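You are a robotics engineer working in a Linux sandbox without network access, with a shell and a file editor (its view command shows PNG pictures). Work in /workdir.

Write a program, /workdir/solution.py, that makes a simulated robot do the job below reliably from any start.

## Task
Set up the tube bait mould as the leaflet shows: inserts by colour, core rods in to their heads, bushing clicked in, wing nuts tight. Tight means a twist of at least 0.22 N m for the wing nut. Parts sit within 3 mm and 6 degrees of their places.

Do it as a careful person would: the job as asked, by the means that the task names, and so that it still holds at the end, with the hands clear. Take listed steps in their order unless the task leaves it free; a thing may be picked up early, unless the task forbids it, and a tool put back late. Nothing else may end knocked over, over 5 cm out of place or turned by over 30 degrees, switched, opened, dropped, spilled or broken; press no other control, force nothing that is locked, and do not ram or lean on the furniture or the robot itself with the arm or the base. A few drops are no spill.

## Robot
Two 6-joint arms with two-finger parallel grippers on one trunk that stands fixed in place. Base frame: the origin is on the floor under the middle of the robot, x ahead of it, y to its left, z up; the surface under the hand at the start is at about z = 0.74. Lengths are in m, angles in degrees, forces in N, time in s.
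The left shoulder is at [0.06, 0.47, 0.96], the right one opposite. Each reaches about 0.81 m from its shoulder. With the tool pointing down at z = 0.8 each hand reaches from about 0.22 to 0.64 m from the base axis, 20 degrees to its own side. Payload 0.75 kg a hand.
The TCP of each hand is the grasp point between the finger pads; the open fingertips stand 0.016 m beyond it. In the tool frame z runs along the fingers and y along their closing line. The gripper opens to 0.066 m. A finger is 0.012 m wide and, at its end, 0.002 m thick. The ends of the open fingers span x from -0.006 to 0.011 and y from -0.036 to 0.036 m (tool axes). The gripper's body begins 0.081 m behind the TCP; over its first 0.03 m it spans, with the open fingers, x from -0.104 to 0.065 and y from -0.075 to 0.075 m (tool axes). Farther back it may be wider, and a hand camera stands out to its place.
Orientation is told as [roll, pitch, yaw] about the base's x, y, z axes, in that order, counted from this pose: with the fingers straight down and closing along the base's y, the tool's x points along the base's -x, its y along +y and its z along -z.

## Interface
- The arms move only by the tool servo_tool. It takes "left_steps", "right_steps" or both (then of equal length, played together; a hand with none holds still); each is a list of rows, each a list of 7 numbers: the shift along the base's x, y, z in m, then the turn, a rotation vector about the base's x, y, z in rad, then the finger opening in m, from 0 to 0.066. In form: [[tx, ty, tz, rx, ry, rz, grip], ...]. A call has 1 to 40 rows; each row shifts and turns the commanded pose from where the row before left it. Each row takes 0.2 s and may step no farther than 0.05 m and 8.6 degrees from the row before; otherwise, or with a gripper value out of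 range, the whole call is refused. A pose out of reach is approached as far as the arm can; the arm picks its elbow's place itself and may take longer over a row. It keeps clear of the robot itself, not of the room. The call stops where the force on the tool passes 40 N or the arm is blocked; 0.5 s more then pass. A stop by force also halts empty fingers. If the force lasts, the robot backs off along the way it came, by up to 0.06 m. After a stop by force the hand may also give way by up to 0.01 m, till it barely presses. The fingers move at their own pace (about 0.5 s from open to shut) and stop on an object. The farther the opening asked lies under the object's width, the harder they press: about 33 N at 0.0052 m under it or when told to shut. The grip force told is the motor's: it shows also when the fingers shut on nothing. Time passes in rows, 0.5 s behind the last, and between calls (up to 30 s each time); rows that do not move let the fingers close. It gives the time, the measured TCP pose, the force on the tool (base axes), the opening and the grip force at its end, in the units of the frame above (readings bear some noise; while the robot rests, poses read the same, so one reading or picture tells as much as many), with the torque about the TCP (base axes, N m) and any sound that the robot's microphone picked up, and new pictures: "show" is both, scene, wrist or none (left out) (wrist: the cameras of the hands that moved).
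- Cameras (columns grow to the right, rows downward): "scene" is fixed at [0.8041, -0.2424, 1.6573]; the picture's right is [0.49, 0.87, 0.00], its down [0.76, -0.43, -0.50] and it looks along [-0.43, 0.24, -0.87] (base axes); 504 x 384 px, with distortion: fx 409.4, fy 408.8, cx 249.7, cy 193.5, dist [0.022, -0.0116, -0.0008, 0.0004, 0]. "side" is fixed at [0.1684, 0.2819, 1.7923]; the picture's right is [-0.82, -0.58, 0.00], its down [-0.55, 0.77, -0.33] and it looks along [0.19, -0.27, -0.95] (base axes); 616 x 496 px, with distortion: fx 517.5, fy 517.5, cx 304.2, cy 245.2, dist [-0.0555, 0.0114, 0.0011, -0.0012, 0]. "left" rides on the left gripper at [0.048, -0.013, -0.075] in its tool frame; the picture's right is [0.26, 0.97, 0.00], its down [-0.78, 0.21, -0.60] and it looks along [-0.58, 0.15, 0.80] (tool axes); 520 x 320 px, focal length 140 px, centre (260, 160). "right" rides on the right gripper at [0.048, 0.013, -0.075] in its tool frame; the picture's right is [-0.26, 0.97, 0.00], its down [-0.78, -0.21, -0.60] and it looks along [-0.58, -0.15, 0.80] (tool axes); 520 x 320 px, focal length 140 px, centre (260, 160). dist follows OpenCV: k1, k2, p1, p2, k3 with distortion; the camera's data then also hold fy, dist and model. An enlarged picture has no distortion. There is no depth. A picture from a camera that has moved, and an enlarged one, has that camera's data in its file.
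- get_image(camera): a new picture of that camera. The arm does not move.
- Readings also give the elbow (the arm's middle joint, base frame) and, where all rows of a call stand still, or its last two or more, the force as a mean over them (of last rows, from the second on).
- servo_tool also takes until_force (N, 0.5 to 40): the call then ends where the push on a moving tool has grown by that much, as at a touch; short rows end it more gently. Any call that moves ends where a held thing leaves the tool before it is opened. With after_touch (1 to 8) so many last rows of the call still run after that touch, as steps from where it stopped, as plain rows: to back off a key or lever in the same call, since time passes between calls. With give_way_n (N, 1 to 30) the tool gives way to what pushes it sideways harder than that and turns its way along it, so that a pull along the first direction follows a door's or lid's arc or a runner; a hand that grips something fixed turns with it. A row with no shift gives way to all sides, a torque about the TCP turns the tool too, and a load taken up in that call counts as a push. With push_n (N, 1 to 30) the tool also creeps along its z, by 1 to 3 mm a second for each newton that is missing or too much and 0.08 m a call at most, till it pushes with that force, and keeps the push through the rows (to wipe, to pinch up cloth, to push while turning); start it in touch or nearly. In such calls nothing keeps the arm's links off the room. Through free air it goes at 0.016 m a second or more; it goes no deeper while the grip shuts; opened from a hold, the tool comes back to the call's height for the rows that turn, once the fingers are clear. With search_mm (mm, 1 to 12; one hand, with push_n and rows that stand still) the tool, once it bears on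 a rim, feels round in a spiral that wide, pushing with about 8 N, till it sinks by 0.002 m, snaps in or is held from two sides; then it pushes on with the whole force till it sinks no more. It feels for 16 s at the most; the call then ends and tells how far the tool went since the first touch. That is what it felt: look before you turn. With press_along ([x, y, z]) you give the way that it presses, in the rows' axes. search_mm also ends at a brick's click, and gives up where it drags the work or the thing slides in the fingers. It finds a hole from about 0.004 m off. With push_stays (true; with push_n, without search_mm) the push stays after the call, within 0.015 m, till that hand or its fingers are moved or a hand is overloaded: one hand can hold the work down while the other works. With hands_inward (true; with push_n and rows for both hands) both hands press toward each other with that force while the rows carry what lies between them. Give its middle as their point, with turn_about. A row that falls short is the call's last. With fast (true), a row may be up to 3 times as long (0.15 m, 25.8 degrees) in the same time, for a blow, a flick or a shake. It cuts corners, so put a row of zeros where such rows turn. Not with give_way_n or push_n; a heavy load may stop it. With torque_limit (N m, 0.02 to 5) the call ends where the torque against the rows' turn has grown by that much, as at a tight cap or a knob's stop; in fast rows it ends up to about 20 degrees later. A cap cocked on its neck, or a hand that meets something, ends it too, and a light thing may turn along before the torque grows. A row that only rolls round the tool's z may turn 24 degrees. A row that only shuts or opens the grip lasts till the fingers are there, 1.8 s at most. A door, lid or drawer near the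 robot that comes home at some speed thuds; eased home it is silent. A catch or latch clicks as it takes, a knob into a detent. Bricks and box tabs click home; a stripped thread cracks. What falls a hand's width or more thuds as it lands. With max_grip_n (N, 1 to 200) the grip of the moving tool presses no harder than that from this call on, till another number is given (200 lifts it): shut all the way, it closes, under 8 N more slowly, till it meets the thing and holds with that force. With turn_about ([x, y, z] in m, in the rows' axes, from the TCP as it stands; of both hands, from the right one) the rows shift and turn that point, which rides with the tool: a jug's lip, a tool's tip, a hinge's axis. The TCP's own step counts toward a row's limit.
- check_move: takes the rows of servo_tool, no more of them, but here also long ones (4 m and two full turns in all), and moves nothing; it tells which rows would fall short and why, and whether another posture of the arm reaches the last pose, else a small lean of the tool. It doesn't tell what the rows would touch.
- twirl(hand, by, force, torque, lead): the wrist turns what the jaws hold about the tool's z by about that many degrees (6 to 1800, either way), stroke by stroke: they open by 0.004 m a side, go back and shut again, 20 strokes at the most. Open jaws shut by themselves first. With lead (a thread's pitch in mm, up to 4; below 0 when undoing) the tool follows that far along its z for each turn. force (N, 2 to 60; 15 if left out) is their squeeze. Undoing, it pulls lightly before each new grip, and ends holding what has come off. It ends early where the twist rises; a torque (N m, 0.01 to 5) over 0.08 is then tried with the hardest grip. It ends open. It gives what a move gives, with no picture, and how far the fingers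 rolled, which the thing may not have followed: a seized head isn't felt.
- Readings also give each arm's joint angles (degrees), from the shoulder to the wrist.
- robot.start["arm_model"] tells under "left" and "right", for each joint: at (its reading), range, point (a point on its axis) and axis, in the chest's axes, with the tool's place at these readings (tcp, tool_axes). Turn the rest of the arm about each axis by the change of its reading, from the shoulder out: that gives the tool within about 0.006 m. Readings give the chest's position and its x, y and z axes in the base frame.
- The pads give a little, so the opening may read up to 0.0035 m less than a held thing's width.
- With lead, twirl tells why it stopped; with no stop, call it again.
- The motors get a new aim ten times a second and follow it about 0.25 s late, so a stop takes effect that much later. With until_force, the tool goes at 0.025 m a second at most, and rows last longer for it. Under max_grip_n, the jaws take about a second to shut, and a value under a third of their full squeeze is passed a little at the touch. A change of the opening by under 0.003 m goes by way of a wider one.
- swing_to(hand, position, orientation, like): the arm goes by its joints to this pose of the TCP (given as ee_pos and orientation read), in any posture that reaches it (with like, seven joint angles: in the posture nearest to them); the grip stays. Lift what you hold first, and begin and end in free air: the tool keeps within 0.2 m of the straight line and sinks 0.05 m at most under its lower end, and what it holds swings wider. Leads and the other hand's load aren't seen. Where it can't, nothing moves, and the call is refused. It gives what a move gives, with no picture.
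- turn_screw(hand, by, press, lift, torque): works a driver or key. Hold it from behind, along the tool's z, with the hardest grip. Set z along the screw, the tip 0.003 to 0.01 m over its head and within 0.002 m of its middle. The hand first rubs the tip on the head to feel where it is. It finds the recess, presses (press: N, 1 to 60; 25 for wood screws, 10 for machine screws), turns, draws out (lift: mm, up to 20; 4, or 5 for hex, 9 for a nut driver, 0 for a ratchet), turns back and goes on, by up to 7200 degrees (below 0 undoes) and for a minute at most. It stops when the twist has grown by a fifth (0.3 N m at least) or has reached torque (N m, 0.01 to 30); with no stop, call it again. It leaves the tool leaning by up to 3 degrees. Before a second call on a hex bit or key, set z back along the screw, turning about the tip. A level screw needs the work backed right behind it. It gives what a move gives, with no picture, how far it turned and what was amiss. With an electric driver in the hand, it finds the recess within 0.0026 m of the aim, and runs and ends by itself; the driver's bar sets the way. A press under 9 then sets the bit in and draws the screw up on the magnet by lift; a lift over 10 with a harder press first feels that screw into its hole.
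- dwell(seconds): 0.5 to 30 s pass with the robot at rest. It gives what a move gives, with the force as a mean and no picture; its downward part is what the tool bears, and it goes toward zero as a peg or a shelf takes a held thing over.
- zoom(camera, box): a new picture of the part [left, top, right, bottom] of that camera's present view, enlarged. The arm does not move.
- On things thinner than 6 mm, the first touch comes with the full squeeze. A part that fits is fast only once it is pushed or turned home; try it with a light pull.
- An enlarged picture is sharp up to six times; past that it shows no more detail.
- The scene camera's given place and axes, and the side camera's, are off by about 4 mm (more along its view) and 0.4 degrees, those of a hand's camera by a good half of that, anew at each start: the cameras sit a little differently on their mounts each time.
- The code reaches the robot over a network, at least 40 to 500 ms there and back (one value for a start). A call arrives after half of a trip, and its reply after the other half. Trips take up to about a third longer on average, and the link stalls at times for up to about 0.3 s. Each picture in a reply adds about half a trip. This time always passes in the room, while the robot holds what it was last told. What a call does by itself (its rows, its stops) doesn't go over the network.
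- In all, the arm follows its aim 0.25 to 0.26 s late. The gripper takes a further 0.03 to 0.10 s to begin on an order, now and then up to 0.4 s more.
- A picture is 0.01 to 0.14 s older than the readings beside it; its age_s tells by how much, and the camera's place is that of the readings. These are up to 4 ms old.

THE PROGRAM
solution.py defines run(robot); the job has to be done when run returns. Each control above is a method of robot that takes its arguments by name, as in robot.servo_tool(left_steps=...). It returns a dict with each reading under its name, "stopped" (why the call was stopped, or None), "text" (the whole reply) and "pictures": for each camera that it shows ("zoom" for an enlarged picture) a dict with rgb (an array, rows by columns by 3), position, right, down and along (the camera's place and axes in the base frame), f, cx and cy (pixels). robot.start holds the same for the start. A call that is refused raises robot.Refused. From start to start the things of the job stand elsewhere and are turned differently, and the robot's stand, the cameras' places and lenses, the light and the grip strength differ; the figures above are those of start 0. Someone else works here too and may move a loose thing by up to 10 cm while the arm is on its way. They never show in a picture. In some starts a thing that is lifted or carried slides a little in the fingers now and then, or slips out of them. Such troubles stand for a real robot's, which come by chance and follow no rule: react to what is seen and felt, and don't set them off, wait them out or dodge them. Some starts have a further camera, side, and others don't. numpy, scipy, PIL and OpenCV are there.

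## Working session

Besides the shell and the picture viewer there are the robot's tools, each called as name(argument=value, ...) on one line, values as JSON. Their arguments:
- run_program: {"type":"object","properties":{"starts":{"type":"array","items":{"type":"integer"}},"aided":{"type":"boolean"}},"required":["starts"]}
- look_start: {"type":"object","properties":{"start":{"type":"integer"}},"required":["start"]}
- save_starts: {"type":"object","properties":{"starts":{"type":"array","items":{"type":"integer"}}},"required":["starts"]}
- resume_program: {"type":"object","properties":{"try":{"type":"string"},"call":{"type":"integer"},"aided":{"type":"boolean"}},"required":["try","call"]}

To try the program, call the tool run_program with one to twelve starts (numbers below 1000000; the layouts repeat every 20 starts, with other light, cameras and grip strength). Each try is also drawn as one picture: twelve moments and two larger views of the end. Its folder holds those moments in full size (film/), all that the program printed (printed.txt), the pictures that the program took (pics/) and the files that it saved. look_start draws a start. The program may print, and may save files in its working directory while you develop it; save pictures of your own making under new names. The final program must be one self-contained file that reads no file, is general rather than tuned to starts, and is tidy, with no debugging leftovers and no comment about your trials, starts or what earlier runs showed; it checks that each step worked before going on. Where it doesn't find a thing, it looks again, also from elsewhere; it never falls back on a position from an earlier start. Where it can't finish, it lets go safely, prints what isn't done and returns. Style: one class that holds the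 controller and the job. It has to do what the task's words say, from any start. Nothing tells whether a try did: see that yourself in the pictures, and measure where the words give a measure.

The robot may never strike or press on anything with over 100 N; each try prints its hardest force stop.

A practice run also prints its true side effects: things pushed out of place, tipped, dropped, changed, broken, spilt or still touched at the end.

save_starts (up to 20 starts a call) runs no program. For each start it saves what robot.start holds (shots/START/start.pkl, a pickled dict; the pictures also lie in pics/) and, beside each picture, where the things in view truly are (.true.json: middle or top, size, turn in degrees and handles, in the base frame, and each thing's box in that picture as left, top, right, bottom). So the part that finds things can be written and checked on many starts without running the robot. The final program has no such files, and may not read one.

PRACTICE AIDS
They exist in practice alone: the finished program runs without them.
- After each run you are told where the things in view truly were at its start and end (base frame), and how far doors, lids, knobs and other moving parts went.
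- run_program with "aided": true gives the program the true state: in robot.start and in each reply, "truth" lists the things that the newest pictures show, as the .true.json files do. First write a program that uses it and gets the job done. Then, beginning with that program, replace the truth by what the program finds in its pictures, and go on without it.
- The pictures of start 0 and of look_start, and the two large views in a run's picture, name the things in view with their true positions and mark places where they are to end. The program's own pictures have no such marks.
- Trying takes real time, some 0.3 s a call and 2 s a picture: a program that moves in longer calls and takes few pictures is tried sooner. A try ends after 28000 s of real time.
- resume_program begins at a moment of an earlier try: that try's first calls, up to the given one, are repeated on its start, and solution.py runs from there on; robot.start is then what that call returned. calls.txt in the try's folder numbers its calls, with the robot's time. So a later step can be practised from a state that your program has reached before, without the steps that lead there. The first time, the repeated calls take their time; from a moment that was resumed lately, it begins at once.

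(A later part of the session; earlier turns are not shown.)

```bash
cd /workdir && cat src/40_motion.py src/50_seeing.py
```

```text
class MouldSetter:
    """The controller of both arms, and the job."""

    def __init__(self, robot):
        self.robot, self.reply, self.sounds = robot, robot.start, ""
        self.arms = [make_arm(robot.start, hand) for hand in HANDS]
        self.errors, self.doubt = np.zeros(34), np.zeros((34, 34))
        self.fingers = [finger_shape(side) for side in (-1, 1)]
        self.hand, self.rough_hand = hand_points(4 * MM), hand_points(12 * MM)
        self.kinds = part_kinds()
        self.steps = leaflet(self.kinds)
        self.mould, self.landmark, self.things = None, self.kinds["mould"], []
        self.mat_level, self.mat = TABLE_LEVEL + MAT_HEIGHT * MM, None
        self.bare = np.zeros(GROUND.shape[:2], np.uint8)
        self.sighted, self.mishaps, self.mould_misses = [], 0, 0
        self.random = np.random.default_rng(0)

    # ------------------------------------------------------------ where the hands truly are

    def tool(self, arm, q=None):
        errors = self.errors[arm.slot]
        return arm.fix @ shifted(forward(arm, (arm.q if q is None else q) + errors[:6])[0], errors[12:])

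    def joints(self, arm, poses):
        errors = self.errors[arm.slot]
        return solve(arm, shifted(inverse(arm.fix) @ poses, -errors[12:])) - errors[:6]

    def mount(self, arm):
        return twisted(arm.camera, self.errors[arm.slot][6:12])

    def forget(self, arm):
        """Starts the estimate of an arm's errors anew: joint offsets, the camera's mount, the shoulder's place."""
        self.errors[arm.slot] = self.doubt[arm.slot] = self.doubt[:, arm.slot] = 0
        self.doubt[arm.slot, arm.slot] = spread(*[DEG] * 3, *[3 * DEG] * 3, *[2.5 * MM] * 3, *[0.25 * DEG] * 3,
                                                *[3 * MM] * 3)
        arm.fix = frame()

    # ------------------------------------------------------------ moving

    def listen(self, reply):
        self.sounds += "".join(row for row in reply["text"].splitlines() if row.startswith("heard"))
        return reply

    def take(self, reply):
        self.reply = self.listen(reply)
        for arm in self.arms:
            arm.q, arm.width = solve(arm, read_tool(reply, arm.name)), reply[f"{arm.name}_width"]
            if arm.load:
                arm.load.pose = self.tool(arm) @ arm.load.held

    def drive(self, arm, path, free=True, **options):
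        """Follows joint angles row by row, with the aim leading by friction and sag. Gives why it stopped."""
        start = before = arm.q
        aims = [arm.aim]
        for q in path:
            arm.direction = np.clip(arm.direction + (q - before) / (0.04 * DEG), -1, 1)
            aims.append(q + (arm.lead * lead_terms(arm, q, arm.direction)).sum(1))
            before = q
        poses = forward(arm, np.array(aims))[0]
        rows = []
        for last, pose in zip(poses, poses[1:]):
            step = difference(pose, last)
            count = int(max(norm(step[:3]) / 0.049, norm(step[3:]) / (8.5 * DEG))) + 1
            rows += [[*map(float, step / count), float(arm.grip)]] * count
        arm.aim, arm.parked = aims[-1], False
        for first in range(0, len(rows), 40):
            self.take(self.robot.servo_tool(**{f"{arm.name}_steps": rows[first:first + 40]}, **options))
            if self.reply["stopped"] or "out of reach" in self.reply["text"]:
                self.relax(arm)
                arm.astray = True
                return self.reply["stopped"] or "out of reach"
        if free and not arm.astray:
            learn_lead(arm, arm.q - start)
        return None

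    def relax(self, arm):
        """Notes the aim at which each joint is in the middle of its friction."""
        arm.direction = np.zeros(6)
        arm.aim = arm.q + (arm.lead * lead_terms(arm, arm.q, arm.direction)).sum(1)

    def renew_aim(self, arm):
        """In free air: gives the commanded pose a known value again, as is needed after a stop."""
        self.relax(arm)
        pose = forward(arm, arm.aim)[0]
        angles = Rotation.from_matrix(pose[:3, :3] @ TOOL_DOWN).as_euler("xyz", degrees=True)
        self.take(self.robot.swing_to(hand=arm.name, position=pose[:3, 3].tolist(), orientation=angles.tolist()))
        arm.astray = False

    def follow(self, arm, poses, free=True):
        """Drives through tool poses; a stop or a lost part is an error."""
        stopped = self.drive(arm, self.joints(arm, poses), free)
        if arm.load and arm.width < 2 * MM:
            raise RuntimeError(f"the {self.lose(arm).kind.name} left the fingers")
        if stopped:
            raise RuntimeError(f"the {arm.name} arm stopped: {stopped}")

    def glide(self, arm, pose, step=0.012, free=True):
        self.follow(arm, blend(self.tool(arm), pose, step), free)

    def settle(self, arm, pose, tolerance, tries=3):
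        """Glides to a pose, and again while the soft joints leave the tool off it. Gives what is left."""
        for _ in range(tries):
            self.glide(arm, pose, 0.008)
            miss = difference(pose, self.tool(arm))[:3]
            if norm(miss * (1, 1, 0.4)) < tolerance:
                break
        return norm(miss)

    def set_grip(self, arm, width):
        """Moves the fingers while the arm stays put."""
        before = arm.aim
        self.relax(arm)
        step = difference(forward(arm, arm.aim)[0], forward(arm, before)[0])
        rows = [[*map(float, step / 2), arm.grip]] * 2 + [[0.0] * 6 + [float(np.clip(width, 0, FULL_OPEN))]]
        arm.grip = rows[-1][-1]
        self.take(self.robot.servo_tool(**{f"{arm.name}_steps": rows}))

    def unload(self, arm):
        thing, arm.load, arm.weight = arm.load, None, 0.0
        thing.sure = False
        return thing

    def lose(self, arm):
        """Notes that the load has fallen to whatever lies below."""
        thing = self.unload(arm)
        middle = middle_of(thing)
        ground = self.mould.pose[2, 3] if self.near_mould(middle) else self.mat_level
        thing.pose = shifted(thing.pose, min(0, ground + 0.008 - middle[2]) * Z)
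        return thing

    def withdraw(self, arm, height=0.035):
        self.glide(arm, above(self.tool(arm), height), 0.01, free=False)

    def travel(self, arm, pose, opening=None):
        """Goes to a pose by the joints, raised wherever the hand or its load would come near something."""
        for other in self.arms:
            if other is not arm and not other.parked:
                self.park(other)
        if opening is not None:
            arm.grip = float(opening)
        self.fly(arm, pose)

    def park(self, arm):
        self.fly(arm, frame((0.3, arm.shoulder[1], 1.0), tool_axes(0)))
        arm.parked = True

    def headroom(self, arm, poses=None):
        """The height of the hand and its load above all that stands near them, now or at some tool poses."""
        relief = self.relief(0.02, arm.load, lowest=self.mat_level + 0.03)
        return self.gaps(self.tool(arm)[None] if poses is None else poses, max(arm.width, arm.grip), [relief],
                         self.hand_and_load(arm))[0]

    def fly(self, arm, pose):
        arm.fix = frame()
        if arm.astray:
            lift = 0.01 - self.headroom(arm)[0]
            if lift > 0.003:
                self.glide(arm, shifted(self.tool(arm), min(lift, 0.08) * Z), free=False)
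            self.renew_aim(arm)
        start, change = self.tool(arm), self.joints(arm, pose) - arm.q
        marks = self.tool(arm, arm.q + np.linspace(0, 1, 11)[:, None] * change)
        length = np.abs([difference(b, a) for a, b in zip(marks, marks[1:])]).sum(0)
        count = int(1.5 * max(norm(length[:3]) / 0.04, norm(length[3:]) / (8 * DEG))) + 3
        way = self.tool(arm, arm.q + (1 - np.cos(np.linspace(0, np.pi, count)))[:, None] / 2 * change)
        needed = way[:, 2, 3] + 0.01 - self.headroom(arm, way)
        way[:, 2, 3] = np.maximum(way[:, 2, 3], np.minimum(maximum_filter1d(needed, 5), way[:, 2, 3] + 0.1))
        self.follow(arm, np.vstack([blend(start, way[0], 0.02), way[1:-1], blend(way[-1], pose, 0.015)]))

    # ------------------------------------------------------------ looking

    def finger_covers(self, tool, width):
        return [(model, tool @ frame(side * width / 2 * Y), 0.7 * MM) for side, model in zip((-1, 1), self.fingers)]

    def outlook(self, arm, poses, points, width):
        """For each tool pose, which of the points the hand's camera would see past the fingers and the load."""
        arm.view.pose, arm.view.covers = arm.camera, self.finger_covers(frame(), width)
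        arm.view.covers += [(arm.load.kind.shape, arm.load.held, 2 * MM)] if arm.load else []
        local = (points - poses[:, None, :3, 3]) @ poses[:, :3, :3]
        return in_view(arm.view, local.reshape(-1, 3)).reshape(len(poses), len(points))

    def blindness(self, arm, poses, width):
        """What it costs at each tool pose that the camera sees too little of the mould."""
        marks = carry(self.mould.pose, self.landmark.shape.edges[::16, :3])
        return 12 * (1 - self.outlook(arm, poses, marks, width).mean(1) / 0.3).clip(0) ** 2

    def aim_shot(self, arm, shot, subject=None):
        """Gives a shot the camera's true pose and all that may hide the subject."""
        tool = self.tool(arm)
        shot.pose, shot.covers = tool @ self.mount(arm), self.finger_covers(tool, arm.width)
        if arm.load:
            arm.load.pose = tool @ arm.load.held
        for thing in self.things:
            if thing is not subject:
                margin = 2.0 if thing is arm.load else -0.5 if thing.kind.large else 0.3
                shot.covers.append((thing.kind.shape, thing.pose, margin * MM))
        return shot

    def look(self, arm, points, margin, subject=None):
        """An enlarged picture of these points from the hand's camera."""
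        view = self.aim_shot(arm, arm.view)
        size, rim = view.size, margin * view.f / norm(np.mean(points, 0) - view.pose[:3, 3])
        uv = np.clip(pixels(view, points), 0, size)
        half = size / 2 * np.clip(((np.ptp(uv, axis=0) + 2 * rim) / size).max(), 1 / 6, 1)
        middle = np.clip((uv.min(0) + uv.max(0)) / 2, half, size - half)
        box = [int(round(v)) for v in (*(middle - half), *(middle + half))]
        shot = make_shot(self.listen(self.robot.zoom(camera=arm.name, box=box))["pictures"]["zoom"])
        arm.q = solve(arm, shot.pose @ inverse(arm.camera))
        return self.aim_shot(arm, shot, subject)

    def look_at(self, arm, thing, margin):
        return self.look(arm, carry(thing.pose, thing.kind.shape.corners), margin, thing)

    def viewpoints(self, arm, point, distances):
        """Tool poses from which the camera sees a point past the fingers, its lines of sight, and their costs."""
        yaw, lean, distance = lattice(np.arange(0, 360, 15) * DEG, np.arange(-35, 46, 10) * DEG, distances).T
        axes = tool_axes(yaw, lean)
        sights = axes @ unit(Z - 0.15 * X)
        poses = frame(point - distance[:, None] * sights - axes @ arm.camera[:3, 3], axes)
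        costs = strain(self.joints(arm, poses)) + 25 * (distance - min(distances))
        relief = self.relief(0.02, lowest=self.mat_level + 0.025)
        costs[self.gaps(poses, arm.width, [relief], self.rough_hand)[0] < 0.005] = np.inf
        return poses, sights, costs

    def visit(self, arm, thing, slant, unlike):
        """Brings the camera to see a thing at about that slant from upright, and not along the given sights."""
        distances = 0.11 + thing.kind.shape.radius + np.array([0, 0.02, 0.05, 0.1])
        poses, sights, costs = self.viewpoints(arm, middle_of(thing), distances)
        costs += ((np.arccos(-sights[:, 2]) - slant) / (15 * DEG)) ** 2
        costs += 0.4 * np.linalg.norm(self.joints(arm, poses) - arm.q, axis=1)
        for sight in unlike:
            costs += np.clip(40 - np.arccos(np.clip(sights @ sight, -1, 1)) / DEG, 0, None) ** 2 / 50
        view = self.aim_shot(arm, arm.view, thing)
        view.covers = view.covers[2:]
        for k in np.argsort(costs)[:40]:
            view.pose = poses[k] @ arm.camera
            costs[k] -= 4 * in_view(view, carry(thing.pose, thing.kind.points)).mean()
        self.travel(arm, poses[cheapest(costs, "no place to look from")])
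        return sights[costs.argmin()]

    def nearest_arm(self, point):
        return min(self.arms, key=lambda arm: norm(point - arm.shoulder) + 0.1 * arm.parked + bool(arm.load))

    # ------------------------------------------------------------ calibrating on the mould

    def see_mould(self, arm, centre):
        """Fits the mould in a picture and corrects the arm's errors by it (a Kalman step).

        What the errors do not explain is kept as a fix for this posture. Gives the shot, or None if it failed.
        """
        former, arm.fix = arm.fix, frame()
        mould, model = self.mould, self.landmark.shape
        subject = next(thing for thing in self.things if thing.kind is self.landmark)
        shot = self.look(arm, carry(mould.pose, model.corners), 0.004 + 2 * np.sqrt(self.doubt[30, 30]), subject)
        _, places, axes = forward(arm, arm.q + self.errors[arm.slot][:6])
        tool = self.tool(arm)[:3, :3].T
        effects = np.zeros((34, 6))
        effects[arm.slot] = -np.block([[np.cross(axes, centre - places), axes], [tool, 0 * tool],
                                       [np.cross(tool, centre - shot.pose[:3, 3]), tool], [np.eye(3), 0 * tool]])
        effects[30:] = np.vstack([np.eye(6)[:3], np.r_[np.cross(Z, centre - mould.pose[:3, 3]), Z]])
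        for slid in (0.15, 4):
            prior = self.doubt + spread(*[0] * 30, slid * MM, slid * MM, 0, slid * 0.4 * DEG)
            covariance = effects.T @ prior @ effects
            covariance += 0.01 * np.diag(np.diag(covariance)) + doubt(0.5, 0.5, 0.2, 0.2)
            found, stiffness = match(shot, model, mould.pose, covariance, centre), np.linalg.inv(covariance)
            if found.score > 0.45 and found.count > 60 and found.twist @ stiffness @ found.twist < 40:
                break
        else:
            arm.fix = former
            return None
        seen = inverse(shot.pose) @ found.pose
        gain = prior @ effects @ stiffness
        change = gain @ found.twist
        self.errors += change
        self.doubt = prior - gain @ (covariance - np.linalg.inv(stiffness + found.information)) @ gain.T
        self.place_mould(twisted(mould.pose, np.r_[change[30:33], 0, 0, change[33]]))
        arm.fix = mould.pose @ inverse(self.aim_shot(arm, shot).pose @ seen)
        shot.surprise = norm(found.twist[:3]) + 0.05 * norm(found.twist[3:])
        return self.aim_shot(arm, shot, subject)

    def place_mould(self, pose):
        self.mat_level = pose[2, 3] - MOULD_HEIGHT * MM
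        for thing in self.things:
            if thing.local is not None:
                thing.pose = pose @ thing.local

    def find_mould(self):
        """Seeks the mould, or its lid once that is on, and takes its place as a first estimate."""
        best = None
        for sighting in self.scan([self.landmark], np.array([0.45, 0, 0])):
            if best is None or sighting.score > best.score:
                best = sighting
            if best.score > 0.75:
                break
        if best is None or best.score < 0.55:
            raise RuntimeError("the mould was not found")
        if self.mould is None:
            self.mould = Record(kind=self.landmark, pose=None, local=frame())
            self.things.append(self.mould)
        place = np.r_[best.pose[:2, 3], self.mat_level + MOULD_HEIGHT * MM]
        self.place_mould(frame(place, about(2, heading(best.pose[:3, 0]))))
        self.doubt[30:] = self.doubt[:, 30:] = 0
        self.doubt[30:, 30:] = spread(15 * MM, 15 * MM, 2 * MM, 4 * DEG)

    def calibrate(self, arm):
        """Looks at the mould from unlike postures until a picture holds no surprise."""
        self.forget(arm)
        postures, agreed = [], 0
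        for count in range(10):
            centre = self.mould.pose[:3, 3]
            poses, _, costs = self.viewpoints(arm, centre, (0.16, 0.19) if postures else (0.24, 0.28))
            angles = self.joints(arm, poses)
            costs[poses[:, 0, 3] > centre[0] + 0.03] = np.inf
            if postures:
                costs -= 2 * np.min([np.linalg.norm(angles - q, axis=1) for q in postures], 0)
            else:
                costs += 2 * np.abs(poses[:, 0, 1]) + 0.3 * np.abs(angles[:, 5]) + self.random.random(len(costs)) / 2
            self.travel(arm, poses[cheapest(costs, "no place to see the mould from")])
            postures.append(arm.q)
            shot = self.see_mould(arm, centre)
            if shot:
                self.note_colours(arm, shot)
                agreed += 1
                if agreed >= 5 and shot.surprise < 2.5 * MM:
                    return True
            elif count + 1 - agreed > agreed:
                break
        return False

    def note_colours(self, arm, shot):
        """Reads the mat's colour round the mould, and the dots that tell which insert goes where."""
        round_about = carry(self.mould.pose, np.vstack([ring((0, y, -MOULD_HEIGHT), 80, 8) for y in (-50, 50)])[:, :3])
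        shot.covers.append((self.mould.kind.shape, self.mould.pose, -0.3 * MM))
        if arm.mat_tint is None:
            arm.mat_tint = np.median(tints(shot, round_about[in_view(shot, round_about)]), 0)
        for step in self.steps:
            if step.kind.name == "insert" and self.mat is None:
                y = step.seat[1, 3] / MM
                dots = np.vstack([ring((POCKET_X, y, -POCKET_DEPTH), 4), ring((-50, y, -17), 1.5, 1, Y, Z)])
                dots = carry(self.mould.pose, dots[:, :3])
                dots = dots[in_view(shot, dots)]
                step.tints += list(tints(shot, dots)) if len(dots) else []
```

```bash
cd /workdir && cat src/55_finding.py src/60_planning.py
```

```text
    # ------------------------------------------------------------ finding things

    def scan(self, kinds, near, reach=1.0, least=0.45):
        """Looks over the table cell by cell, beginning near a point, and yields what may be of these kinds."""
        shift = self.random.uniform(-0.01, 0.01)
        cells = lattice(np.arange(0.27, 0.7, CELL) + shift, np.arange(-0.48, 0.55, CELL) + shift, [self.mat_level])
        cells = cells[np.linalg.norm((cells - near)[:, :2], axis=1) < reach]
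        while len(cells):
            arm, seen = self.overlook(cells, np.linalg.norm(cells - near, axis=1).argmin())
            found = []
            for kind in [kind for kind in kinds if kind.large]:
                wide = self.look(arm, cells[seen], 0.12)
                rough = [thing for cell in cells[seen] for thing in self.sightings(wide, kind, cell, least - 0.15)]
                for thing in best_apart(rough, 0.05)[:2]:
                    found += self.sightings(self.look_at(arm, thing, 0.02), kind, middle_of(thing), 0.2, 0.03)
            small = [kind for kind in kinds if not kind.large]
            for cell in cells[seen] if small else ():
                tile = self.look(arm, cell + CELL * CORNERS, 0.03)
                found += [thing for kind in small for thing in self.sightings(tile, kind, cell, least)]
                if self.mat is None:
                    self.note_ground(arm, tile, cell)
            cells = cells[~seen]
            yield from best_apart(found, 0.012)

    def overlook(self, cells, first):
        """Brings a camera over one cell and as many others as it can take in. Gives the arm and those cells."""
        distances = np.linalg.norm(cells - cells[first], axis=1)
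        point, near = cells[distances < 2.5 * CELL].mean(0), distances < 5 * CELL
        arm = self.nearest_arm(point)
        poses, _, costs = self.viewpoints(arm, point, self.random.uniform(0.26, 0.28) + np.array([0, 0.06]))
        poses, costs = poses[np.isfinite(costs)], costs[np.isfinite(costs)]
        seen = unit((poses @ arm.camera)[:, None, :3, 3] - cells)[..., 2] * near > np.cos(36 * DEG)
        for corner in 1.4 * CELL * CORNERS:
            seen[:, near] &= self.outlook(arm, poses, cells[near] + corner, arm.width)
        costs += 0.5 * np.linalg.norm(self.joints(arm, poses) - arm.q, axis=1) - seen @ (1 + 6 * (distances == 0))
        best = cheapest(costs, "no place to look from")
        self.travel(arm, poses[best])
        return arm, seen[best] | (distances == 0)

    def sightings(self, shot, kind, point, least, side=1.2 * CELL):
        """The things most like that kind in a square of the table, or on the mould if that stands there."""
        shot.covers = shot.covers[:2]
        steps = np.arange(-side / 2, side / 2 + kind.slack, kind.slack)
        levels, found = [self.mat_level], []
        if self.mat is not None and self.near_mould(point):
            levels.append(self.mould.pose[2, 3] + LID_HEIGHT * MM * (self.landmark is not self.mould.kind))
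        count, apart = (1, 0) if kind.large else (6, 0.02)
        for rank, level in lattice(range(len(kind.rests)), levels):
            for pose in guesses([shot], kind.shape, shifted(kind.rests[int(rank)], np.r_[point[:2], level]),
                                lattice(steps, steps, [0]), kind.slack, count, apart, least):
                fitted = fit([shot], kind.shape, pose, doubt(6, 6, 3 if kind.large else 1, 6),
                             coarse=1.5 * kind.slack * scale_of(shot, pose), fine=1.0)
                if fitted.score > least:
                    tint = tint_of(shot, kind.shape, fitted.pose)
                    score = fitted.score - 0.03 * (rank > 0) - 0.12 * (kind.grey != (norm(tint) < 0.2))
                    found.append(Record(kind=kind, pose=fitted.pose, score=score, tint=tint, local=None, sure=False))
        return found

    def note_ground(self, arm, shot, cell):
        """Marks where a cell of the table shows bare mat."""
        near = np.abs(GROUND - cell[:2]).max(2) < CELL / 2 + 2 * MM
        points = np.c_[GROUND[near], np.full(near.sum(), self.mat_level)]
        alike = np.linalg.norm(tints(shot, points) - arm.mat_tint, axis=1) < 0.1
        self.bare[near] = np.where(in_view(shot, points), alike, self.bare[near])

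    def near_mould(self, point):
        return (np.abs(carry(inverse(self.mould.pose), point)[:2]) < (0.09, 0.14)).all()

    def examine(self, thing):
        """Fixes a thing's pose from two close views, in whatever way it lies. Tells whether it is there."""
        kind, model, shots, sights = thing.kind, thing.kind.shape, [], []
        arm = self.nearest_arm(middle_of(thing))
        for slant in (25 * DEG, 40 * DEG):
            sights.append(self.visit(arm, thing, slant, sights))
            if self.near_mould(middle_of(thing)):
                self.see_mould(arm, middle_of(thing))
            shots.append(self.look_at(arm, thing, 0.022))
        best = agree(shots, model, thing.pose, doubt(3, 4, 4, 6))
        best.score *= not self.is_taken(thing, best.pose)
        for poses, slack, reach, enough in ((thing.pose[None], 1.0, 16, 0.8), (np.vstack(kind.rests), 1.2, 20, 0.72),
                                            (kind.tumbles, 1.6, 8, 0.66)):
            if best.score < enough:
                axes, steps = poses[:, :3, :3], np.arange(-reach, reach + 1) * slack * kind.slack
                for pose in guesses(shots, model, frame(middle_of(thing) - axes @ model.middle, axes),
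                                    lattice(steps, steps, steps[np.abs(steps) < 0.02]), slack * kind.slack, 8):
                    found = agree(shots, model, pose, doubt(3, 3, 8, 8))
                    if found.score > best.score + 0.02 and not self.is_taken(thing, found.pose):
                        best = found
        thing.score, thing.sure = best.score, best.score > kind.proof
        if thing.sure:
            thing.pose, thing.tint = best.pose, np.mean([tint_of(shot, model, best.pose) for shot in shots], 0)
        return thing.sure

    def is_taken(self, thing, pose):
        """Whether the room that a thing would need at that pose is filled by the table or by another thing."""
        points = carry(pose, thing.kind.core)
        taken = points[:, 2] < self.mat_level - (MAT_HEIGHT + 3) * MM
        for other in self.things:
            if other is not thing:
                taken |= inside(other.kind.shape, carry(inverse(other.pose), points), 3 * MM * (not other.kind.large))
        for step in self.steps:
            if step.kind is thing.kind and not step.done:
                taken &= ~inside(step.kind.shape, carry(inverse(self.mould.pose @ step.seat), points), 2 * MM)
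        return taken.mean() > 0.3

    def suits(self, thing, step):
        """Whether a thing is of the step's kind and, if the mould shows a colour for it, of that colour."""
        if thing.kind is not step.kind or not step.tints:
            return thing.kind is step.kind
        dots = [other for other in self.steps if other.tints]
        nearest = min(dots, key=lambda other: angle(np.median(other.tints, 0), thing.tint))
        return nearest is step and norm(thing.tint) > 0.4 * norm(np.median(step.tints, 0))

    def find(self, step, near=None):
        """Gives the step its part: one sighted before, one near the place where it was lost, or any on the table."""
        kinds, middle = [step.kind], self.mould.pose[:3, 3]
        for thing in self.sighted:
            if thing.score > 0.74 and self.may_serve(thing, step):
                if self.adopt(thing, step):
                    return
                near = middle_of(thing) if near is None else near
        for source in (() if near is None else self.scan(kinds, near, 0.17), self.sighted,
                       self.scan(kinds, middle, least=0.4), self.scan(kinds, middle, least=0.3)):
            doubtful = []
            for thing in source:
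                if thing.score > 0.5 and self.may_serve(thing, step):
                    doubtful.append(thing)
                    if thing.score > 0.74 and self.adopt(doubtful.pop(), step):
                        return
            if any(self.adopt(thing, step) for thing in best_apart(doubtful, 0.025)[:9]):
                return
        raise LookupError(f"no {step.kind.name} was found")

    def may_serve(self, thing, step):
        return (self.suits(thing, step) and all(thing is not other for other in self.things)
                and not self.is_taken(thing, thing.pose))

    def adopt(self, thing, step):
        if self.examine(thing) and self.suits(thing, step):
            step.thing = thing
            self.things.append(thing)
            return True
        return False

    def take_stock(self):
        """Maps the mat and finds every part, the larger first, so that no piece of one is taken for a small one."""
        kinds = sorted({step.kind.name: step.kind for step in self.steps}.values(), key=lambda kind: -kind.shape.radius)
        self.sighted = best_apart(list(self.scan(kinds, np.array([0.45, -0.5, 0]))), 0.012)
        _, labels, sizes, _ = cv2.connectedComponentsWithStats(self.bare, connectivity=4)
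        self.bare = (labels == 1 + sizes[1:, cv2.CC_STAT_AREA].argmax()).astype(np.uint8)
        self.mat = cv2.boxPoints(cv2.minAreaRect(GROUND[self.bare > 0].astype(np.float32))).astype(float)
        for kind in kinds:
            steps = [step for step in self.steps if step.kind is kind]
            for step in steps:
                if not step.thing:
                    self.find(step)
            if not steps[0].tints:
                things = sorted((step.thing for step in steps), key=lambda thing: thing.pose[1, 3])
                for step, thing in zip(sorted(steps, key=lambda step: (self.mould.pose @ step.seat)[1, 3]), things):
                    step.thing = thing
        self.sighted = []

    # ------------------------------------------------------------ room for the hands

    def relief(self, margin, without=None, lowest=0.0, clutter=False):
        """A map of heights, a cell for each mm, with everything on the table grown sideways by the margin.

        With clutter, whatever is not bare mat counts as an obstacle too, except round the thing that is left out.
        """
        heights = np.full((900, 1800), max(lowest, self.mat_level - MAT_HEIGHT * MM), np.float32)
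        bodies = [lattice((-0.1, 0.19), (-1, 1), [0.835])]
        if self.mat is not None:
            bodies.append(np.c_[self.mat, np.full(4, self.mat_level)])
            bodies += [lattice((self.mat[:, 0].max() + 0.04 + rise / 3, 1), (-1, 1), [self.mat_level + rise + 0.04])
                       for rise in np.arange(0, 0.25, 0.04)]
        if clutter:
            sides = ConvexHull(self.mat).equations
            points = GROUND[(self.bare == 0) & (GROUND @ sides[:, :2].T + sides[:, 2] < -0.008).all(2)]
            points = points[np.linalg.norm(points - middle_of(without)[:2], axis=1) > without.kind.shape.radius + 0.02]
            bodies += list(np.c_[points, np.full(len(points), self.mat_level + 0.022)][:, None])
        bodies += [carry(thing.pose, body) for thing in self.things if thing is not without
                   for body in thing.kind.shape.bodies]
        for body in sorted(bodies, key=lambda body: body[:, 2].max()):
            top = float(body[:, 2].max())
            if top > lowest:
                outline = cv2.convexHull(np.round((body[:, 1::-1] + (0.9, 0)) / MM * 8).astype(np.int32))
                cv2.fillConvexPoly(heights, outline, top, shift=3)
                cv2.polylines(heights, [outline], True, top, max(1, round(2 * margin / MM)), shift=3)
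        return heights

    def reliefs(self, thing):
        return [self.relief(margin * MM, thing, clutter=margin > 2) for margin in (1, 4, 9)]

    def hand_and_load(self, arm):
        if not arm.load:
            return self.hand
        points = carry(arm.load.held, arm.load.kind.points)
        return np.vstack([self.hand, np.c_[points, np.zeros(len(points))]])

    def gaps(self, poses, openings, reliefs, points):
        """For each map and each tool pose, the height of the hand's lowest point above the map."""
        half = np.broadcast_to(openings, len(poses))[:, None, None] / 2
        matrices = np.concatenate([poses[:, :3, :3], half * poses[:, :3, 1:2], poses[:, :3, 3:]], 2).astype(np.float32)
        columns = np.c_[points, np.ones(len(points))].T.astype(np.float32)
        gaps = np.zeros((len(reliefs), len(poses)))
        for k in range(0, len(poses), 400):
            x, y, z = (matrices[k:k + 400] @ columns).swapaxes(0, 1)
            cells = (x / MM + 0.5).clip(0, 899).astype(int) * 1800 + (y / MM + 900.5).clip(0, 1799).astype(int)
            gaps[:, k:k + 400] = [(z - relief.take(cells)).min(1) for relief in reliefs]
        return gaps

    # ------------------------------------------------------------ choosing grips

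    def efforts(self, poses, openings, reliefs, hand, at_mould=False):
        """For each arm, what tool poses cost in lean, a poor view, awkward joints and lack of room."""
        layout, openings = poses.shape[:-2], np.broadcast_to(openings, poses.shape[:-2]).ravel()
        poses = poses.reshape(-1, 4, 4)
        lean, tilt = np.arccos(-poses[:, 2, 2].clip(-1, 1)), np.arcsin(np.abs(poses[:, 2, 1]).clip(0, 1))
        slant = np.arccos((poses[:, 2, :3] @ (0.5, 0, -0.866)).clip(-1, 1))
        costs = np.tile((lean / (35 * DEG)) ** 2 + (tilt / (12 * DEG)) ** 2 + (slant / DEG - 55).clip(0) ** 2 / 300, (2, 1))
        costs[:, (lean > 62 * DEG) | (tilt > 55 * DEG * np.cos(lean) ** 4 + 10 * DEG)] = np.inf
        for arm, row in zip(self.arms, costs):
            for rise in (0, 0.05):
                able = np.isfinite(row)
                row[able] += strain(self.joints(arm, shifted(poses[able], rise * Z)))
        able = np.isfinite(costs).any(0)
        close, near, wide = self.gaps(poses[able], openings[able], reliefs, hand) / MM
        costs[:, able] += np.where(close < -1.5, np.inf, 0.3 * (3 - close).clip(0) ** 2 + 1.5 * (near < 0) + 0.7 * (wide < 0))
        for arm, row in zip(self.arms, costs) if at_mould else ():
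            able = np.isfinite(row)
            row[able] += self.blindness(arm, shifted(poses[able], 0.025 * Z), 0.012)
        return (costs + min(self.mishaps, 3) * self.random.random(costs.shape)).reshape(2, *layout)

    def free_room(self):
        """How far each point of the ground is from anything but bare mat."""
        heights = self.relief(0.006, next((arm.load for arm in self.arms if arm.load), None))
        rows, columns = np.moveaxis(np.round((GROUND + (0, 0.9)) / MM).astype(int), -1, 0)
        free = self.bare & (heights[rows, columns] < self.mat_level + MM)
        return cv2.distanceTransform(free, cv2.DIST_L2, 5) * norm(GROUND[0, 1] - GROUND[0, 0])

    def layings(self, kind):
        """Poses in which a part can be laid on bare mat within reach of both arms, and what each costs."""
        spare = self.free_room() - kind.shape.radius
        reach = np.max([np.linalg.norm(GROUND - arm.shoulder[:2], axis=2) for arm in self.arms], 0)
        costs = np.where(spare > 0.004, 10 * (reach - 0.56).clip(0) + 40 * (0.025 - spare).clip(0) + 0.5 * reach, np.inf)
        poses, prices = [], []
        for _ in range(7):
            spot = np.unravel_index(costs.argmin(), costs.shape)
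            for rank, rests in enumerate(kind.rests if np.isfinite(costs[spot]) else ()):
                rests = shifted(rests[::max(1, len(rests) // 12)], np.r_[GROUND[spot], self.mat_level])
                poses += list(rests)
                prices += [3 + 2 * (rank > 0) + 40 * max(0, 0.025 - spare[spot])] * len(rests)
            costs[np.linalg.norm(GROUND - GROUND[spot], axis=2) < 0.05] = np.inf
        return np.reshape(poses, (-1, 4, 4)), np.array(prices)

    def plan(self, step):
        """Finds the cheapest way to the seat, which may lay the part down to take it anew, and gives its next move.

        A move is an arm, the part's pose (None for the seat), the symmetry to use, and for a pick the grip.
        """
        thing, kind = step.thing, step.kind
        holder = next((k for k, arm in enumerate(self.arms) if arm.load), None)
        holds, widths, costs = kind.grips.poses, kind.grips.widths, kind.grips.costs
        if holder is not None:
            holds, widths, costs = np.r_[holds, [inverse(thing.held)]], np.r_[widths, thing.width], np.r_[costs, np.inf]
        reliefs = self.reliefs(thing)

        def table(pose, turns, play, hand, at_mould=False):
            return self.efforts((pose @ turns)[:, None] @ holds, widths + play, reliefs, hand, at_mould)

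        seating = np.max([table(self.mould.pose @ step.seat @ stop, kind.fits, 4 * MM, self.hand,
                                stop is kind.course[0] and not kind.large) for stop in kind.course], 0)
        places, prices = self.layings(kind)
        laying = np.zeros((2, len(places), len(holds)))
        for k, place in enumerate(places):
            laying[:, k] = table(place, kind.symmetries, FINGER_PLAY, self.rough_hand).min(1)
        onward = seating.min(1)
        for _ in range(3):
            detours = laying + (prices + (laying + (costs + onward)[:, None]).min((0, 2)))[:, None]
            onward = np.minimum(onward, detours.min(1, initial=np.inf))
        if holder is None:
            picking = table(levelled(kind, thing.pose), kind.symmetries, FINGER_PLAY, self.hand)
            side, turned, grip = cheapest(picking + (costs + onward)[:, None], f"no way to take the {kind.name}")
            return Record(arm=self.arms[side], hold=kind.symmetries[turned] @ holds[grip], width=widths[grip])
        direct = seating[holder, :, -1] + 100 * (thing.tries >= 2 and len(places) > 0)
        if direct.min() <= detours[holder, :, -1].min(initial=np.inf):
            return Record(arm=self.arms[holder], place=None, turned=kind.fits[cheapest(direct, "the seat is out of reach")])
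        place = places[detours[holder, :, -1].argmin()]
        turned = table(place, kind.symmetries, FINGER_PLAY, self.rough_hand)[holder, :, -1].argmin()
        return Record(arm=self.arms[holder], place=place @ kind.symmetries[turned])
```

```bash
cd /workdir && cat src/70_handling.py src/80_job.py
```

```text
    # ------------------------------------------------------------ handling parts

    def pick(self, thing, move):
        arm, kind = move.arm, thing.kind
        self.travel(arm, above(levelled(kind, thing.pose) @ move.hold, 0.035), move.width + FINGER_PLAY)
        found = match(self.look_at(arm, thing, 0.012), kind.shape, thing.pose, doubt(3, 1.5, 1.5, 4), middle_of(thing))
        if found.score < 0.5 or norm(found.twist[:3]) > 0.01:
            raise RuntimeError(f"the {kind.name} is not where it was")
        thing.pose = levelled(kind, found.pose)
        goal = thing.pose @ move.hold
        self.settle(arm, above(goal, 0.018), 2 * MM, 2)
        if self.settle(arm, goal, 1.1 * MM) > 4 * MM:
            raise RuntimeError(f"the fingers do not get round the {kind.name}")
        self.set_grip(arm, 0)
        if abs(arm.width + 1.2 * MM - move.width) > 3 * MM:
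            raise RuntimeError(f"the fingers missed the {kind.name}")
        miss = (inverse(self.tool(arm)) @ goal)[:3, 3] * (1, 0, 1)
        thing.held, thing.width, thing.tries, thing.local = frame(miss) @ inverse(move.hold), move.width, 0, None
        arm.load, arm.weight = thing, kind.weight
        self.lift(arm)

    def lift(self, arm):
        """Raises the load, gently at first; what does not come along is let go."""
        before = self.tool(arm)
        for height in (0.008, 0.012):
            self.glide(arm, above(before, height), 0.004, free=False)
            if self.tool(arm)[2, 3] > before[2, 3] + 3.5 * MM:
                self.withdraw(arm, 0.03)
                return self.see_load(arm)
        self.glide(arm, before, free=False)
        raise RuntimeError(f"the {self.release(arm, FINGER_PLAY).kind.name} is stuck")

    def see_load(self, arm):
        """Measures how the part sits in the fingers; it may have slid or swung between them."""
        thing, model = arm.load, arm.load.kind.shape
        shot = self.look_at(arm, thing, 0.012)
        tool = self.tool(arm)
        pinch, axes = carry(tool, (0, 0, 0.012)), np.kron(np.eye(2), tool[:3, :3])
        best = fit([shot], model, thing.pose, doubt(1.5, 1.5, 1.5, 1.5), centre=pinch, coarse=8)
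        poses = np.array([twisted(thing.pose, np.r_[0, 0, 0, k * DEG * tool[:3, 1]], pinch) for k in range(-60, 61, 4)])
        steps = np.arange(-12, 13) * MM
        loose = axes @ spread(3 * MM, MM, 3 * MM, 3 * DEG, 8 * DEG, 3 * DEG) @ axes.T
        starts = guesses([shot], model, poses, lattice(steps, [0], steps) @ tool[:3, :3].T, MM, 3, 4 * MM)
        best = unless_beaten(best, [fit([shot], model, pose, loose, centre=pinch, coarse=8) for pose in starts])
        if best.score < 0.35:
            thing.tries += 1
            raise RuntimeError(f"the {thing.kind.name} is not seen in the fingers")
        thing.pose, thing.held = best.pose, inverse(tool) @ best.pose

    def release(self, arm, play):
        thing = self.unload(arm)
        self.set_grip(arm, thing.width + play)
        return thing

    def lay_down(self, arm, place):
        """Sets the load on the mat, after a look that the spot is still bare."""
        thing = arm.load
        self.travel(arm, shifted(place, 0.03 * Z) @ inverse(thing.held))
        spot = carry(place, thing.kind.shape.middle)
        self.note_ground(arm, self.look(arm, spot[None], 0.7 * CELL), spot)
        if self.bare[np.linalg.norm(GROUND - spot[:2], axis=2) < thing.kind.shape.radius].mean() < 0.8:
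            raise RuntimeError("the spot is not free")
        self.see_load(arm)
        if angle(thing.pose[:3, 2], place[:3, 2]) > 15 * DEG:
            raise RuntimeError(f"the {thing.kind.name} has swung in the fingers")
        self.settle(arm, shifted(place, 4 * MM * Z) @ inverse(thing.held), 1.5 * MM, 2)
        self.glide(arm, shifted(place, -2.5 * MM * Z) @ inverse(thing.held), 3 * MM, free=False)
        self.release(arm, FINGER_PLAY)
        self.withdraw(arm)

    def approach(self, arm, pose, point, opening=None):
        """Goes over a pose at the mould and corrects the arm's errors there, or as near by as the mould shows."""
        shifts = np.vstack([0 * Z, lattice(range(-7, 8), range(-8, 9), [1]) * 0.03])
        poses = shifted(pose, shifts)
        costs = np.where(self.headroom(arm, poses) > 0, 0, np.inf)
        costs[0] = 0
        costs += 15 * np.linalg.norm(shifts, axis=1) + strain(self.joints(arm, poses))
        costs += self.blindness(arm, poses, opening or arm.width) + self.mould_misses * self.random.random(len(costs))
        best, = cheapest(costs, "no place to see the mould from")
        self.travel(arm, poses[best], opening)
        if not self.see_mould(arm, point):
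            self.mould_misses += 1
            raise RuntimeError("the mould is not seen where it was")
        self.mould_misses = 0
        if best:
            self.glide(arm, shifted(pose, shifts[best, 2] * Z))
            self.glide(arm, pose)

    def seat(self, arm, step, turned):
        """Lines the load up over its seat, sinks it in and takes it along the rest of its course."""
        thing, kind = arm.load, step.kind
        thing.tries += 1

        def goal(stop, shift):
            return shifted(self.mould.pose @ step.seat @ stop @ turned, shift) @ inverse(thing.held)

        first, point = kind.course[0], (self.mould.pose @ step.seat)[:3, 3]
        rim = (kind.entry - (step.seat @ first - step.seat)[2, 3]) * Z
        self.approach(arm, goal(first, rim + 0.025 * Z), point)
        for height, tolerance in ((0.008, 1.5 * MM), (0.003, 0.5 * MM)):
            before = thing.held
            self.see_load(arm)
            if norm(difference(thing.held, before)[3:]) > 15 * DEG:
                raise RuntimeError(f"the {kind.name} has swung in the fingers")
            self.settle(arm, goal(first, rim + height * Z), tolerance, 4)
            if height > 0.005 and self.blindness(arm, self.tool(arm)[None], arm.width) < 3:
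                self.see_mould(arm, point)
        self.sink(arm, goal(first, 0 * Z))
        for stop in kind.course[1:]:
            self.glide(arm, goal(stop, 2.5 * MM * kind.inward - MM * Z), 2 * MM, free=False)
        self.release(arm, 4 * MM)
        thing.pose = self.mould.pose @ step.seat @ kind.course[-1] @ turned
        thing.pose[2, 3] = point[2]
        self.withdraw(arm)

    def sink(self, arm, goal):
        """Lowers the tool to a pose with light pushes; while the load is held up, it circles wider and wider."""
        centre, radius, bias = arm.load.pose[:3, 3], 0.0, np.zeros(2)
        for _ in range(20):
            left = self.tool(arm)[2, 3] - goal[2, 3]
            depth = max(left - (2.5 * MM + radius / 2 if radius else 4.5 * MM), -2 * MM)
            phases = np.linspace(0, 4 * np.pi, 25 if radius else 3)
            self.follow(arm, np.array([twisted(goal, np.r_[bias + (r * np.cos(a), r * np.sin(a)), depth, 0, 0,
                                                           8 * r * np.sin(1.5 * a)], centre)
                                       for a, r in zip(phases, radius * np.sin(phases / 4) ** 0.5)]), free=False)
            *aside, now = (self.tool(arm) - goal)[:3, 3]
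            if now < 1.3 * MM:
                return
            if now > left - MM:
                radius, bias = radius + (0.7 * MM if radius else 1.5 * MM), bias - 0.5 * np.array(aside)
            if radius > 4.5 * MM:
                break
        if now > 3 * MM:
            raise RuntimeError(f"the {arm.load.kind.name} does not go in")

    def press_home(self, step):
        """Pushes a part the rest of the way with the fingertips."""
        thing, kind = step.thing, step.kind
        step.presses += 1
        ways = (step.seat @ kind.symmetries[:24])[:, None] @ kind.presses.poses
        costs = self.efforts(self.mould.pose @ ways, kind.presses.widths, self.reliefs(thing), self.hand, True)
        side, turned, way = cheapest(costs + [[[arm.parked]] for arm in self.arms], f"no way to press the {kind.name}")
        arm, proud = self.arms[side], max(0.0, -self.misfit(step)[:3] @ kind.inward)

        def goal(depth):
            return self.mould.pose @ shifted(ways[turned, way], depth * kind.inward)

        self.approach(arm, shifted(goal(-proud - 4 * MM), 0.02 * Z), middle_of(thing), kind.presses.widths[way])
        self.settle(arm, goal(-proud - 4 * MM), 0.7 * MM)
        thing.sure, self.sounds = False, ""
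        for depth in np.arange(3 * MM - proud, (5 + 3 * step.presses) * MM, 3 * MM):
            self.glide(arm, goal(depth), 2 * MM, free=False)
            short = (goal(depth) - self.tool(arm))[:3, 3] @ kind.inward
            if "snap" in self.sounds or short > (2 + 3 * step.presses) * MM:
                break
        self.glide(arm, goal(-proud - 3 * MM), 4 * MM, free=False)
        self.withdraw(arm, 0.025)

    # ------------------------------------------------------------ wing nuts

    def spanner(self, arm, nut, lean):
        """The open fingers astride the nut's hub, leaning away from the shoulder and turned back as far as they go."""
        point = carry(nut.pose, 7.5 * MM * Z)
        along = unit(unit((point - arm.shoulder) * (1, 1, 0)) * np.tan(lean) - Z)
        across = unit(np.cross(along, nut.pose[:3, 0]))
        axes = np.c_[np.cross(across, along), across, along] @ spins(2)[:, :3, :3]
        poses = frame(point - axes @ SPANNER_POINT, axes)
        rolls = self.joints(arm, poses)[:, 5]
        return poses[np.where(rolls > -SPANNER_ROLL, rolls, np.inf).argmin()]

    def see_wings(self, arm, step):
        """Finds how far the nut has turned and sunk on its stud."""
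        nut, seat = step.thing, self.mould.pose @ step.seat
        prior = frame(np.r_[seat[:2, 3], nut.pose[2, 3] - 0.3 * MM])
        shot = self.look(arm, carry(prior, lattice((-21, 21), (-21, 21), (0, 22)) * MM), 3 * MM, nut)
        best = max((fit([shot], nut.kind.shape, prior @ spin, doubt(0.7, 1, 0.3, 10), coarse=12) for spin in spins(24)[:12]),
                   key=lambda found: found.score)
        if best.score < 0.5:
            nut.sure = False
            raise RuntimeError("the wing nut is not on its stud")
        nut.pose = best.pose

    def roll(self, arm, start, angles, **options):
        """Rolls the tool about its z through the spanner's point. Gives the angle reached and why it stopped."""
        poses = start @ frame(SPANNER_POINT) @ frame(axes=about(2, np.asarray(angles))) @ frame(-SPANNER_POINT)
        stopped = self.drive(arm, self.joints(arm, poses), False, **options)
        return arm.q[5] - self.joints(arm, start)[5], stopped

    def twist(self, arm):
        return -np.array(self.reply[f"{arm.name}_ft_torque"]) @ self.tool(arm)[:3, 2]

    def tighten(self, step):
        """Spins the nut down with the open fingers as a spanner, stroke by stroke, and then tightens it."""
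        nut, leans = step.thing, np.arange(0, 31, 2) * DEG
        angles = np.array([[self.joints(arm, shifted(self.spanner(arm, nut, lean), np.outer((0, 0.04), Z)))
                            for lean in leans] for arm in self.arms])
        side, lean = cheapest(strain(angles * (1, 1, 1, 1, 1, 0)).sum(2) + (leans / (15 * DEG)) ** 2,
                              "the wing nut is out of reach")
        arm, lean = self.arms[side], leans[lean]
        self.travel(arm, shifted(self.spanner(arm, nut, lean), 0.035 * Z), SPANNER_OPENING)
        for _ in range(24):
            self.see_mould(arm, nut.pose[:3, 3])
            self.see_wings(arm, step)
            start = self.spanner(arm, nut, lean)
            self.swing_over(arm, shifted(start, 0.022 * Z))
            if self.settle(arm, start, 0.9 * MM) > 3 * MM:
                raise RuntimeError("the fingers do not get round the wing nut")
            low = (inverse(self.mould.pose) @ nut.pose)[2, 3] < NUT_TIGHT + 2 * MM
            end = SPANNER_ROLL - self.joints(arm, start)[5]
            reached, stopped = self.roll(arm, start, np.arange(end, 0, -(5 if low else 8) * DEG)[::-1], torque_limit=0.3)
            tight = bool(stopped) and low and self.wrench(arm, start, reached)
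            self.roll(arm, self.tool(arm), -np.array([6, 12, 18, 24]) * DEG)
            self.drive(arm, self.joints(arm, blend(self.tool(arm), shifted(self.tool(arm), 0.035 * Z))), False)
            if arm.astray:
                self.renew_aim(arm)
            if tight:
                return
        raise RuntimeError("the wing nut does not come tight")

    def swing_over(self, arm, pose):
        """A short move in free air that may roll the wrist a long way."""
        start, change = arm.q, self.joints(arm, pose) - arm.q
        count = int(abs(change[5]) / (8 * DEG)) + 3
        shares = np.linspace(0, 1, count)[1:, None]
        self.follow(arm, self.tool(arm, start + change * np.c_[np.repeat(shares ** 6, 5, 1), shares]))

    def wrench(self, arm, start, reached):
        """Turns on in small steps until the twist is well over what the leaflet asks. Tells whether it got there."""
        start = frame(self.tool(arm)[:3, 3], start[:3, :3])
        for more in np.arange(1.5, 19, 1.5) * DEG:
            if self.joints(arm, start)[5] + reached + more > JOINT_HIGH[5]:
                break
            self.roll(arm, start, [reached + more] * 2)
            if self.twist(arm) > TIGHT_TWIST:
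                return True
        return False

    # ------------------------------------------------------------ the job

    def misfit(self, step):
        """The twist from a part's seat to where it is, in the mould's frame."""
        local = inverse(self.mould.pose) @ step.thing.pose
        seats = step.seat @ step.kind.fits
        miss = difference(local, seats[(seats[:, :3, :3] * local[:3, :3]).sum((1, 2)).argmax()])
        if len(step.kind.fits) > 2:
            miss[3:] -= step.seat[:3, 2] * (miss[3:] @ step.seat[:3, 2])
        return miss

    def shortfall(self, step):
        """How far a part stands proud of its seat, how far aside, and how much it is turned."""
        miss, inward = self.misfit(step), step.kind.inward
        return -miss[:3] @ inward, norm(np.cross(miss[:3], inward)), norm(miss[3:])

    def advance(self, step):
        """Does the one next thing that the step needs."""
        thing, kind = step.thing, step.kind
        if any(arm.load for arm in self.arms):
            move = self.plan(step)
            if move.place is None:
                self.seat(move.arm, step, move.turned)
            else:
                self.lay_down(move.arm, move.place)
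        elif not thing.sure:
            if not self.examine(thing):
                self.things = [other for other in self.things if other is not thing]
                self.find(step, middle_of(thing))
        else:
            proud, aside, tilt = self.shortfall(step)
            entered = aside < 2.5 * MM and tilt < 8 * DEG and proud < kind.entry + 3 * MM
            unsnapped = kind.name == "bushing" and "snap" not in self.sounds
            if entered and kind.name == "wing nut":
                self.tighten(step)
                self.tick_off(step)
            elif entered and kind.presses and step.presses < 3 and (proud > 1.2 * MM or unsnapped):
                self.press_home(step)
            elif entered and proud < 2.2 * MM and tilt < 4.5 * DEG:
                self.tick_off(step)
            else:
                thing.sure, step.presses, self.sounds = False, 0, ""
                self.pick(thing, self.plan(step))

    def tick_off(self, step):
        """From now on the part counts as a piece of the mould, and the lid as its landmark."""
        step.done, step.thing.local = True, inverse(self.mould.pose) @ step.thing.pose
        if step.kind.large:
            step.thing.local, self.landmark = step.seat, step.kind
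            self.place_mould(self.mould.pose)

    def review(self, steps):
        """Looks over parts that were seated earlier; any that is not plainly in its seat is taken up again."""
        points = np.array([middle_of(step.thing) for step in steps])
        arm = self.nearest_arm(points.mean(0))
        poses, sights, costs = self.viewpoints(arm, points.mean(0), (0.16, 0.2))
        costs += 10 * np.linalg.norm(sights - (0.2, 0, -1), axis=1) - 20 * self.outlook(arm, poses, points, arm.width).mean(1)
        self.approach(arm, poses[cheapest(costs, "no place to look from")], points.mean(0))
        for step in steps:
            thing = step.thing
            found = fit([self.look_at(arm, thing, 0.01)], step.kind.shape, thing.pose, doubt(1.5, 0.7, 1.5, 1.5), coarse=8)
            if found.score < 0.5 or norm(found.twist[:3]) > MM:
                thing.sure, thing.local, step.done = False, None, False

    def recover(self):
        """Frees the hands after a mishap, and seeks the mould anew if it keeps being missed."""
        for arm in [arm for arm in self.arms if not arm.parked]:
            if arm.load and arm.width < arm.load.width - 5 * MM:
                self.lose(arm)
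            if not arm.load and arm.grip == 0:
                self.set_grip(arm, arm.width + 6 * MM)
            if self.headroom(arm)[0] < 0:
                (self.lift if arm.load else self.withdraw)(arm)
        if self.mould_misses >= 3:
            self.mould_misses = 0
            self.get_bearings()

    def get_bearings(self):
        self.find_mould()
        for arm in self.arms:
            if not arm.load and not self.calibrate(arm):
                raise RuntimeError(f"the {arm.name} arm does not get its bearings on the mould")

    def insist(self, action, is_done=None, patience=12):
        """Repeats an action until its aim is reached (or it runs through), recovering from what goes wrong."""
        self.mishaps, troubled = 0, False
        for _ in range(3 * patience):
            try:
                if troubled:
                    self.recover()
                    troubled = False
                action()
                if is_done is None or is_done():
                    return
            except (RuntimeError, self.robot.Refused) as trouble:
                print(f"Trying again: {trouble}.")
                self.mishaps, troubled = self.mishaps + 1, not troubled
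                if self.mishaps >= patience:
                    break
        raise LookupError("too much went wrong")

    def complete(self, steps):
        for step in steps:
            if not step.done:
                self.insist(lambda: self.advance(step), lambda: step.done)

    def stand_down(self):
        """Lays down what is still in a hand and takes both hands clear."""
        for step in self.steps:
            if step.thing and any(arm.load is step.thing for arm in self.arms):
                step.thing.tries = 2
                self.advance(step)
        for arm in self.arms:
            self.park(arm)

    def set_up(self):
        self.insist(self.get_bearings, patience=4)
        self.insist(self.take_stock, patience=4)
        for last, visible in (("core rod", ("guide pin", "insert", "core rod")), ("washer", ("core rod",)), ("wing nut", ())):
            steps = self.steps[:max(k for k, step in enumerate(self.steps) if step.kind.name == last) + 1]
            self.complete(steps)
            if visible:
                self.insist(lambda: self.review([step for step in steps if step.kind.name in visible]))
                self.complete(steps)

    def run(self):
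        for task in (self.set_up, lambda: self.insist(self.stand_down, patience=4)):
            try:
                task()
            except LookupError as trouble:
                print(f"Giving up: {trouble}.")
        missing = [step.kind.name for step in self.steps if not step.done]
        print(f"Not done: {', '.join(missing)}." if missing else "The mould is set up.")


def run(robot):
    MouldSetter(robot).run()
```

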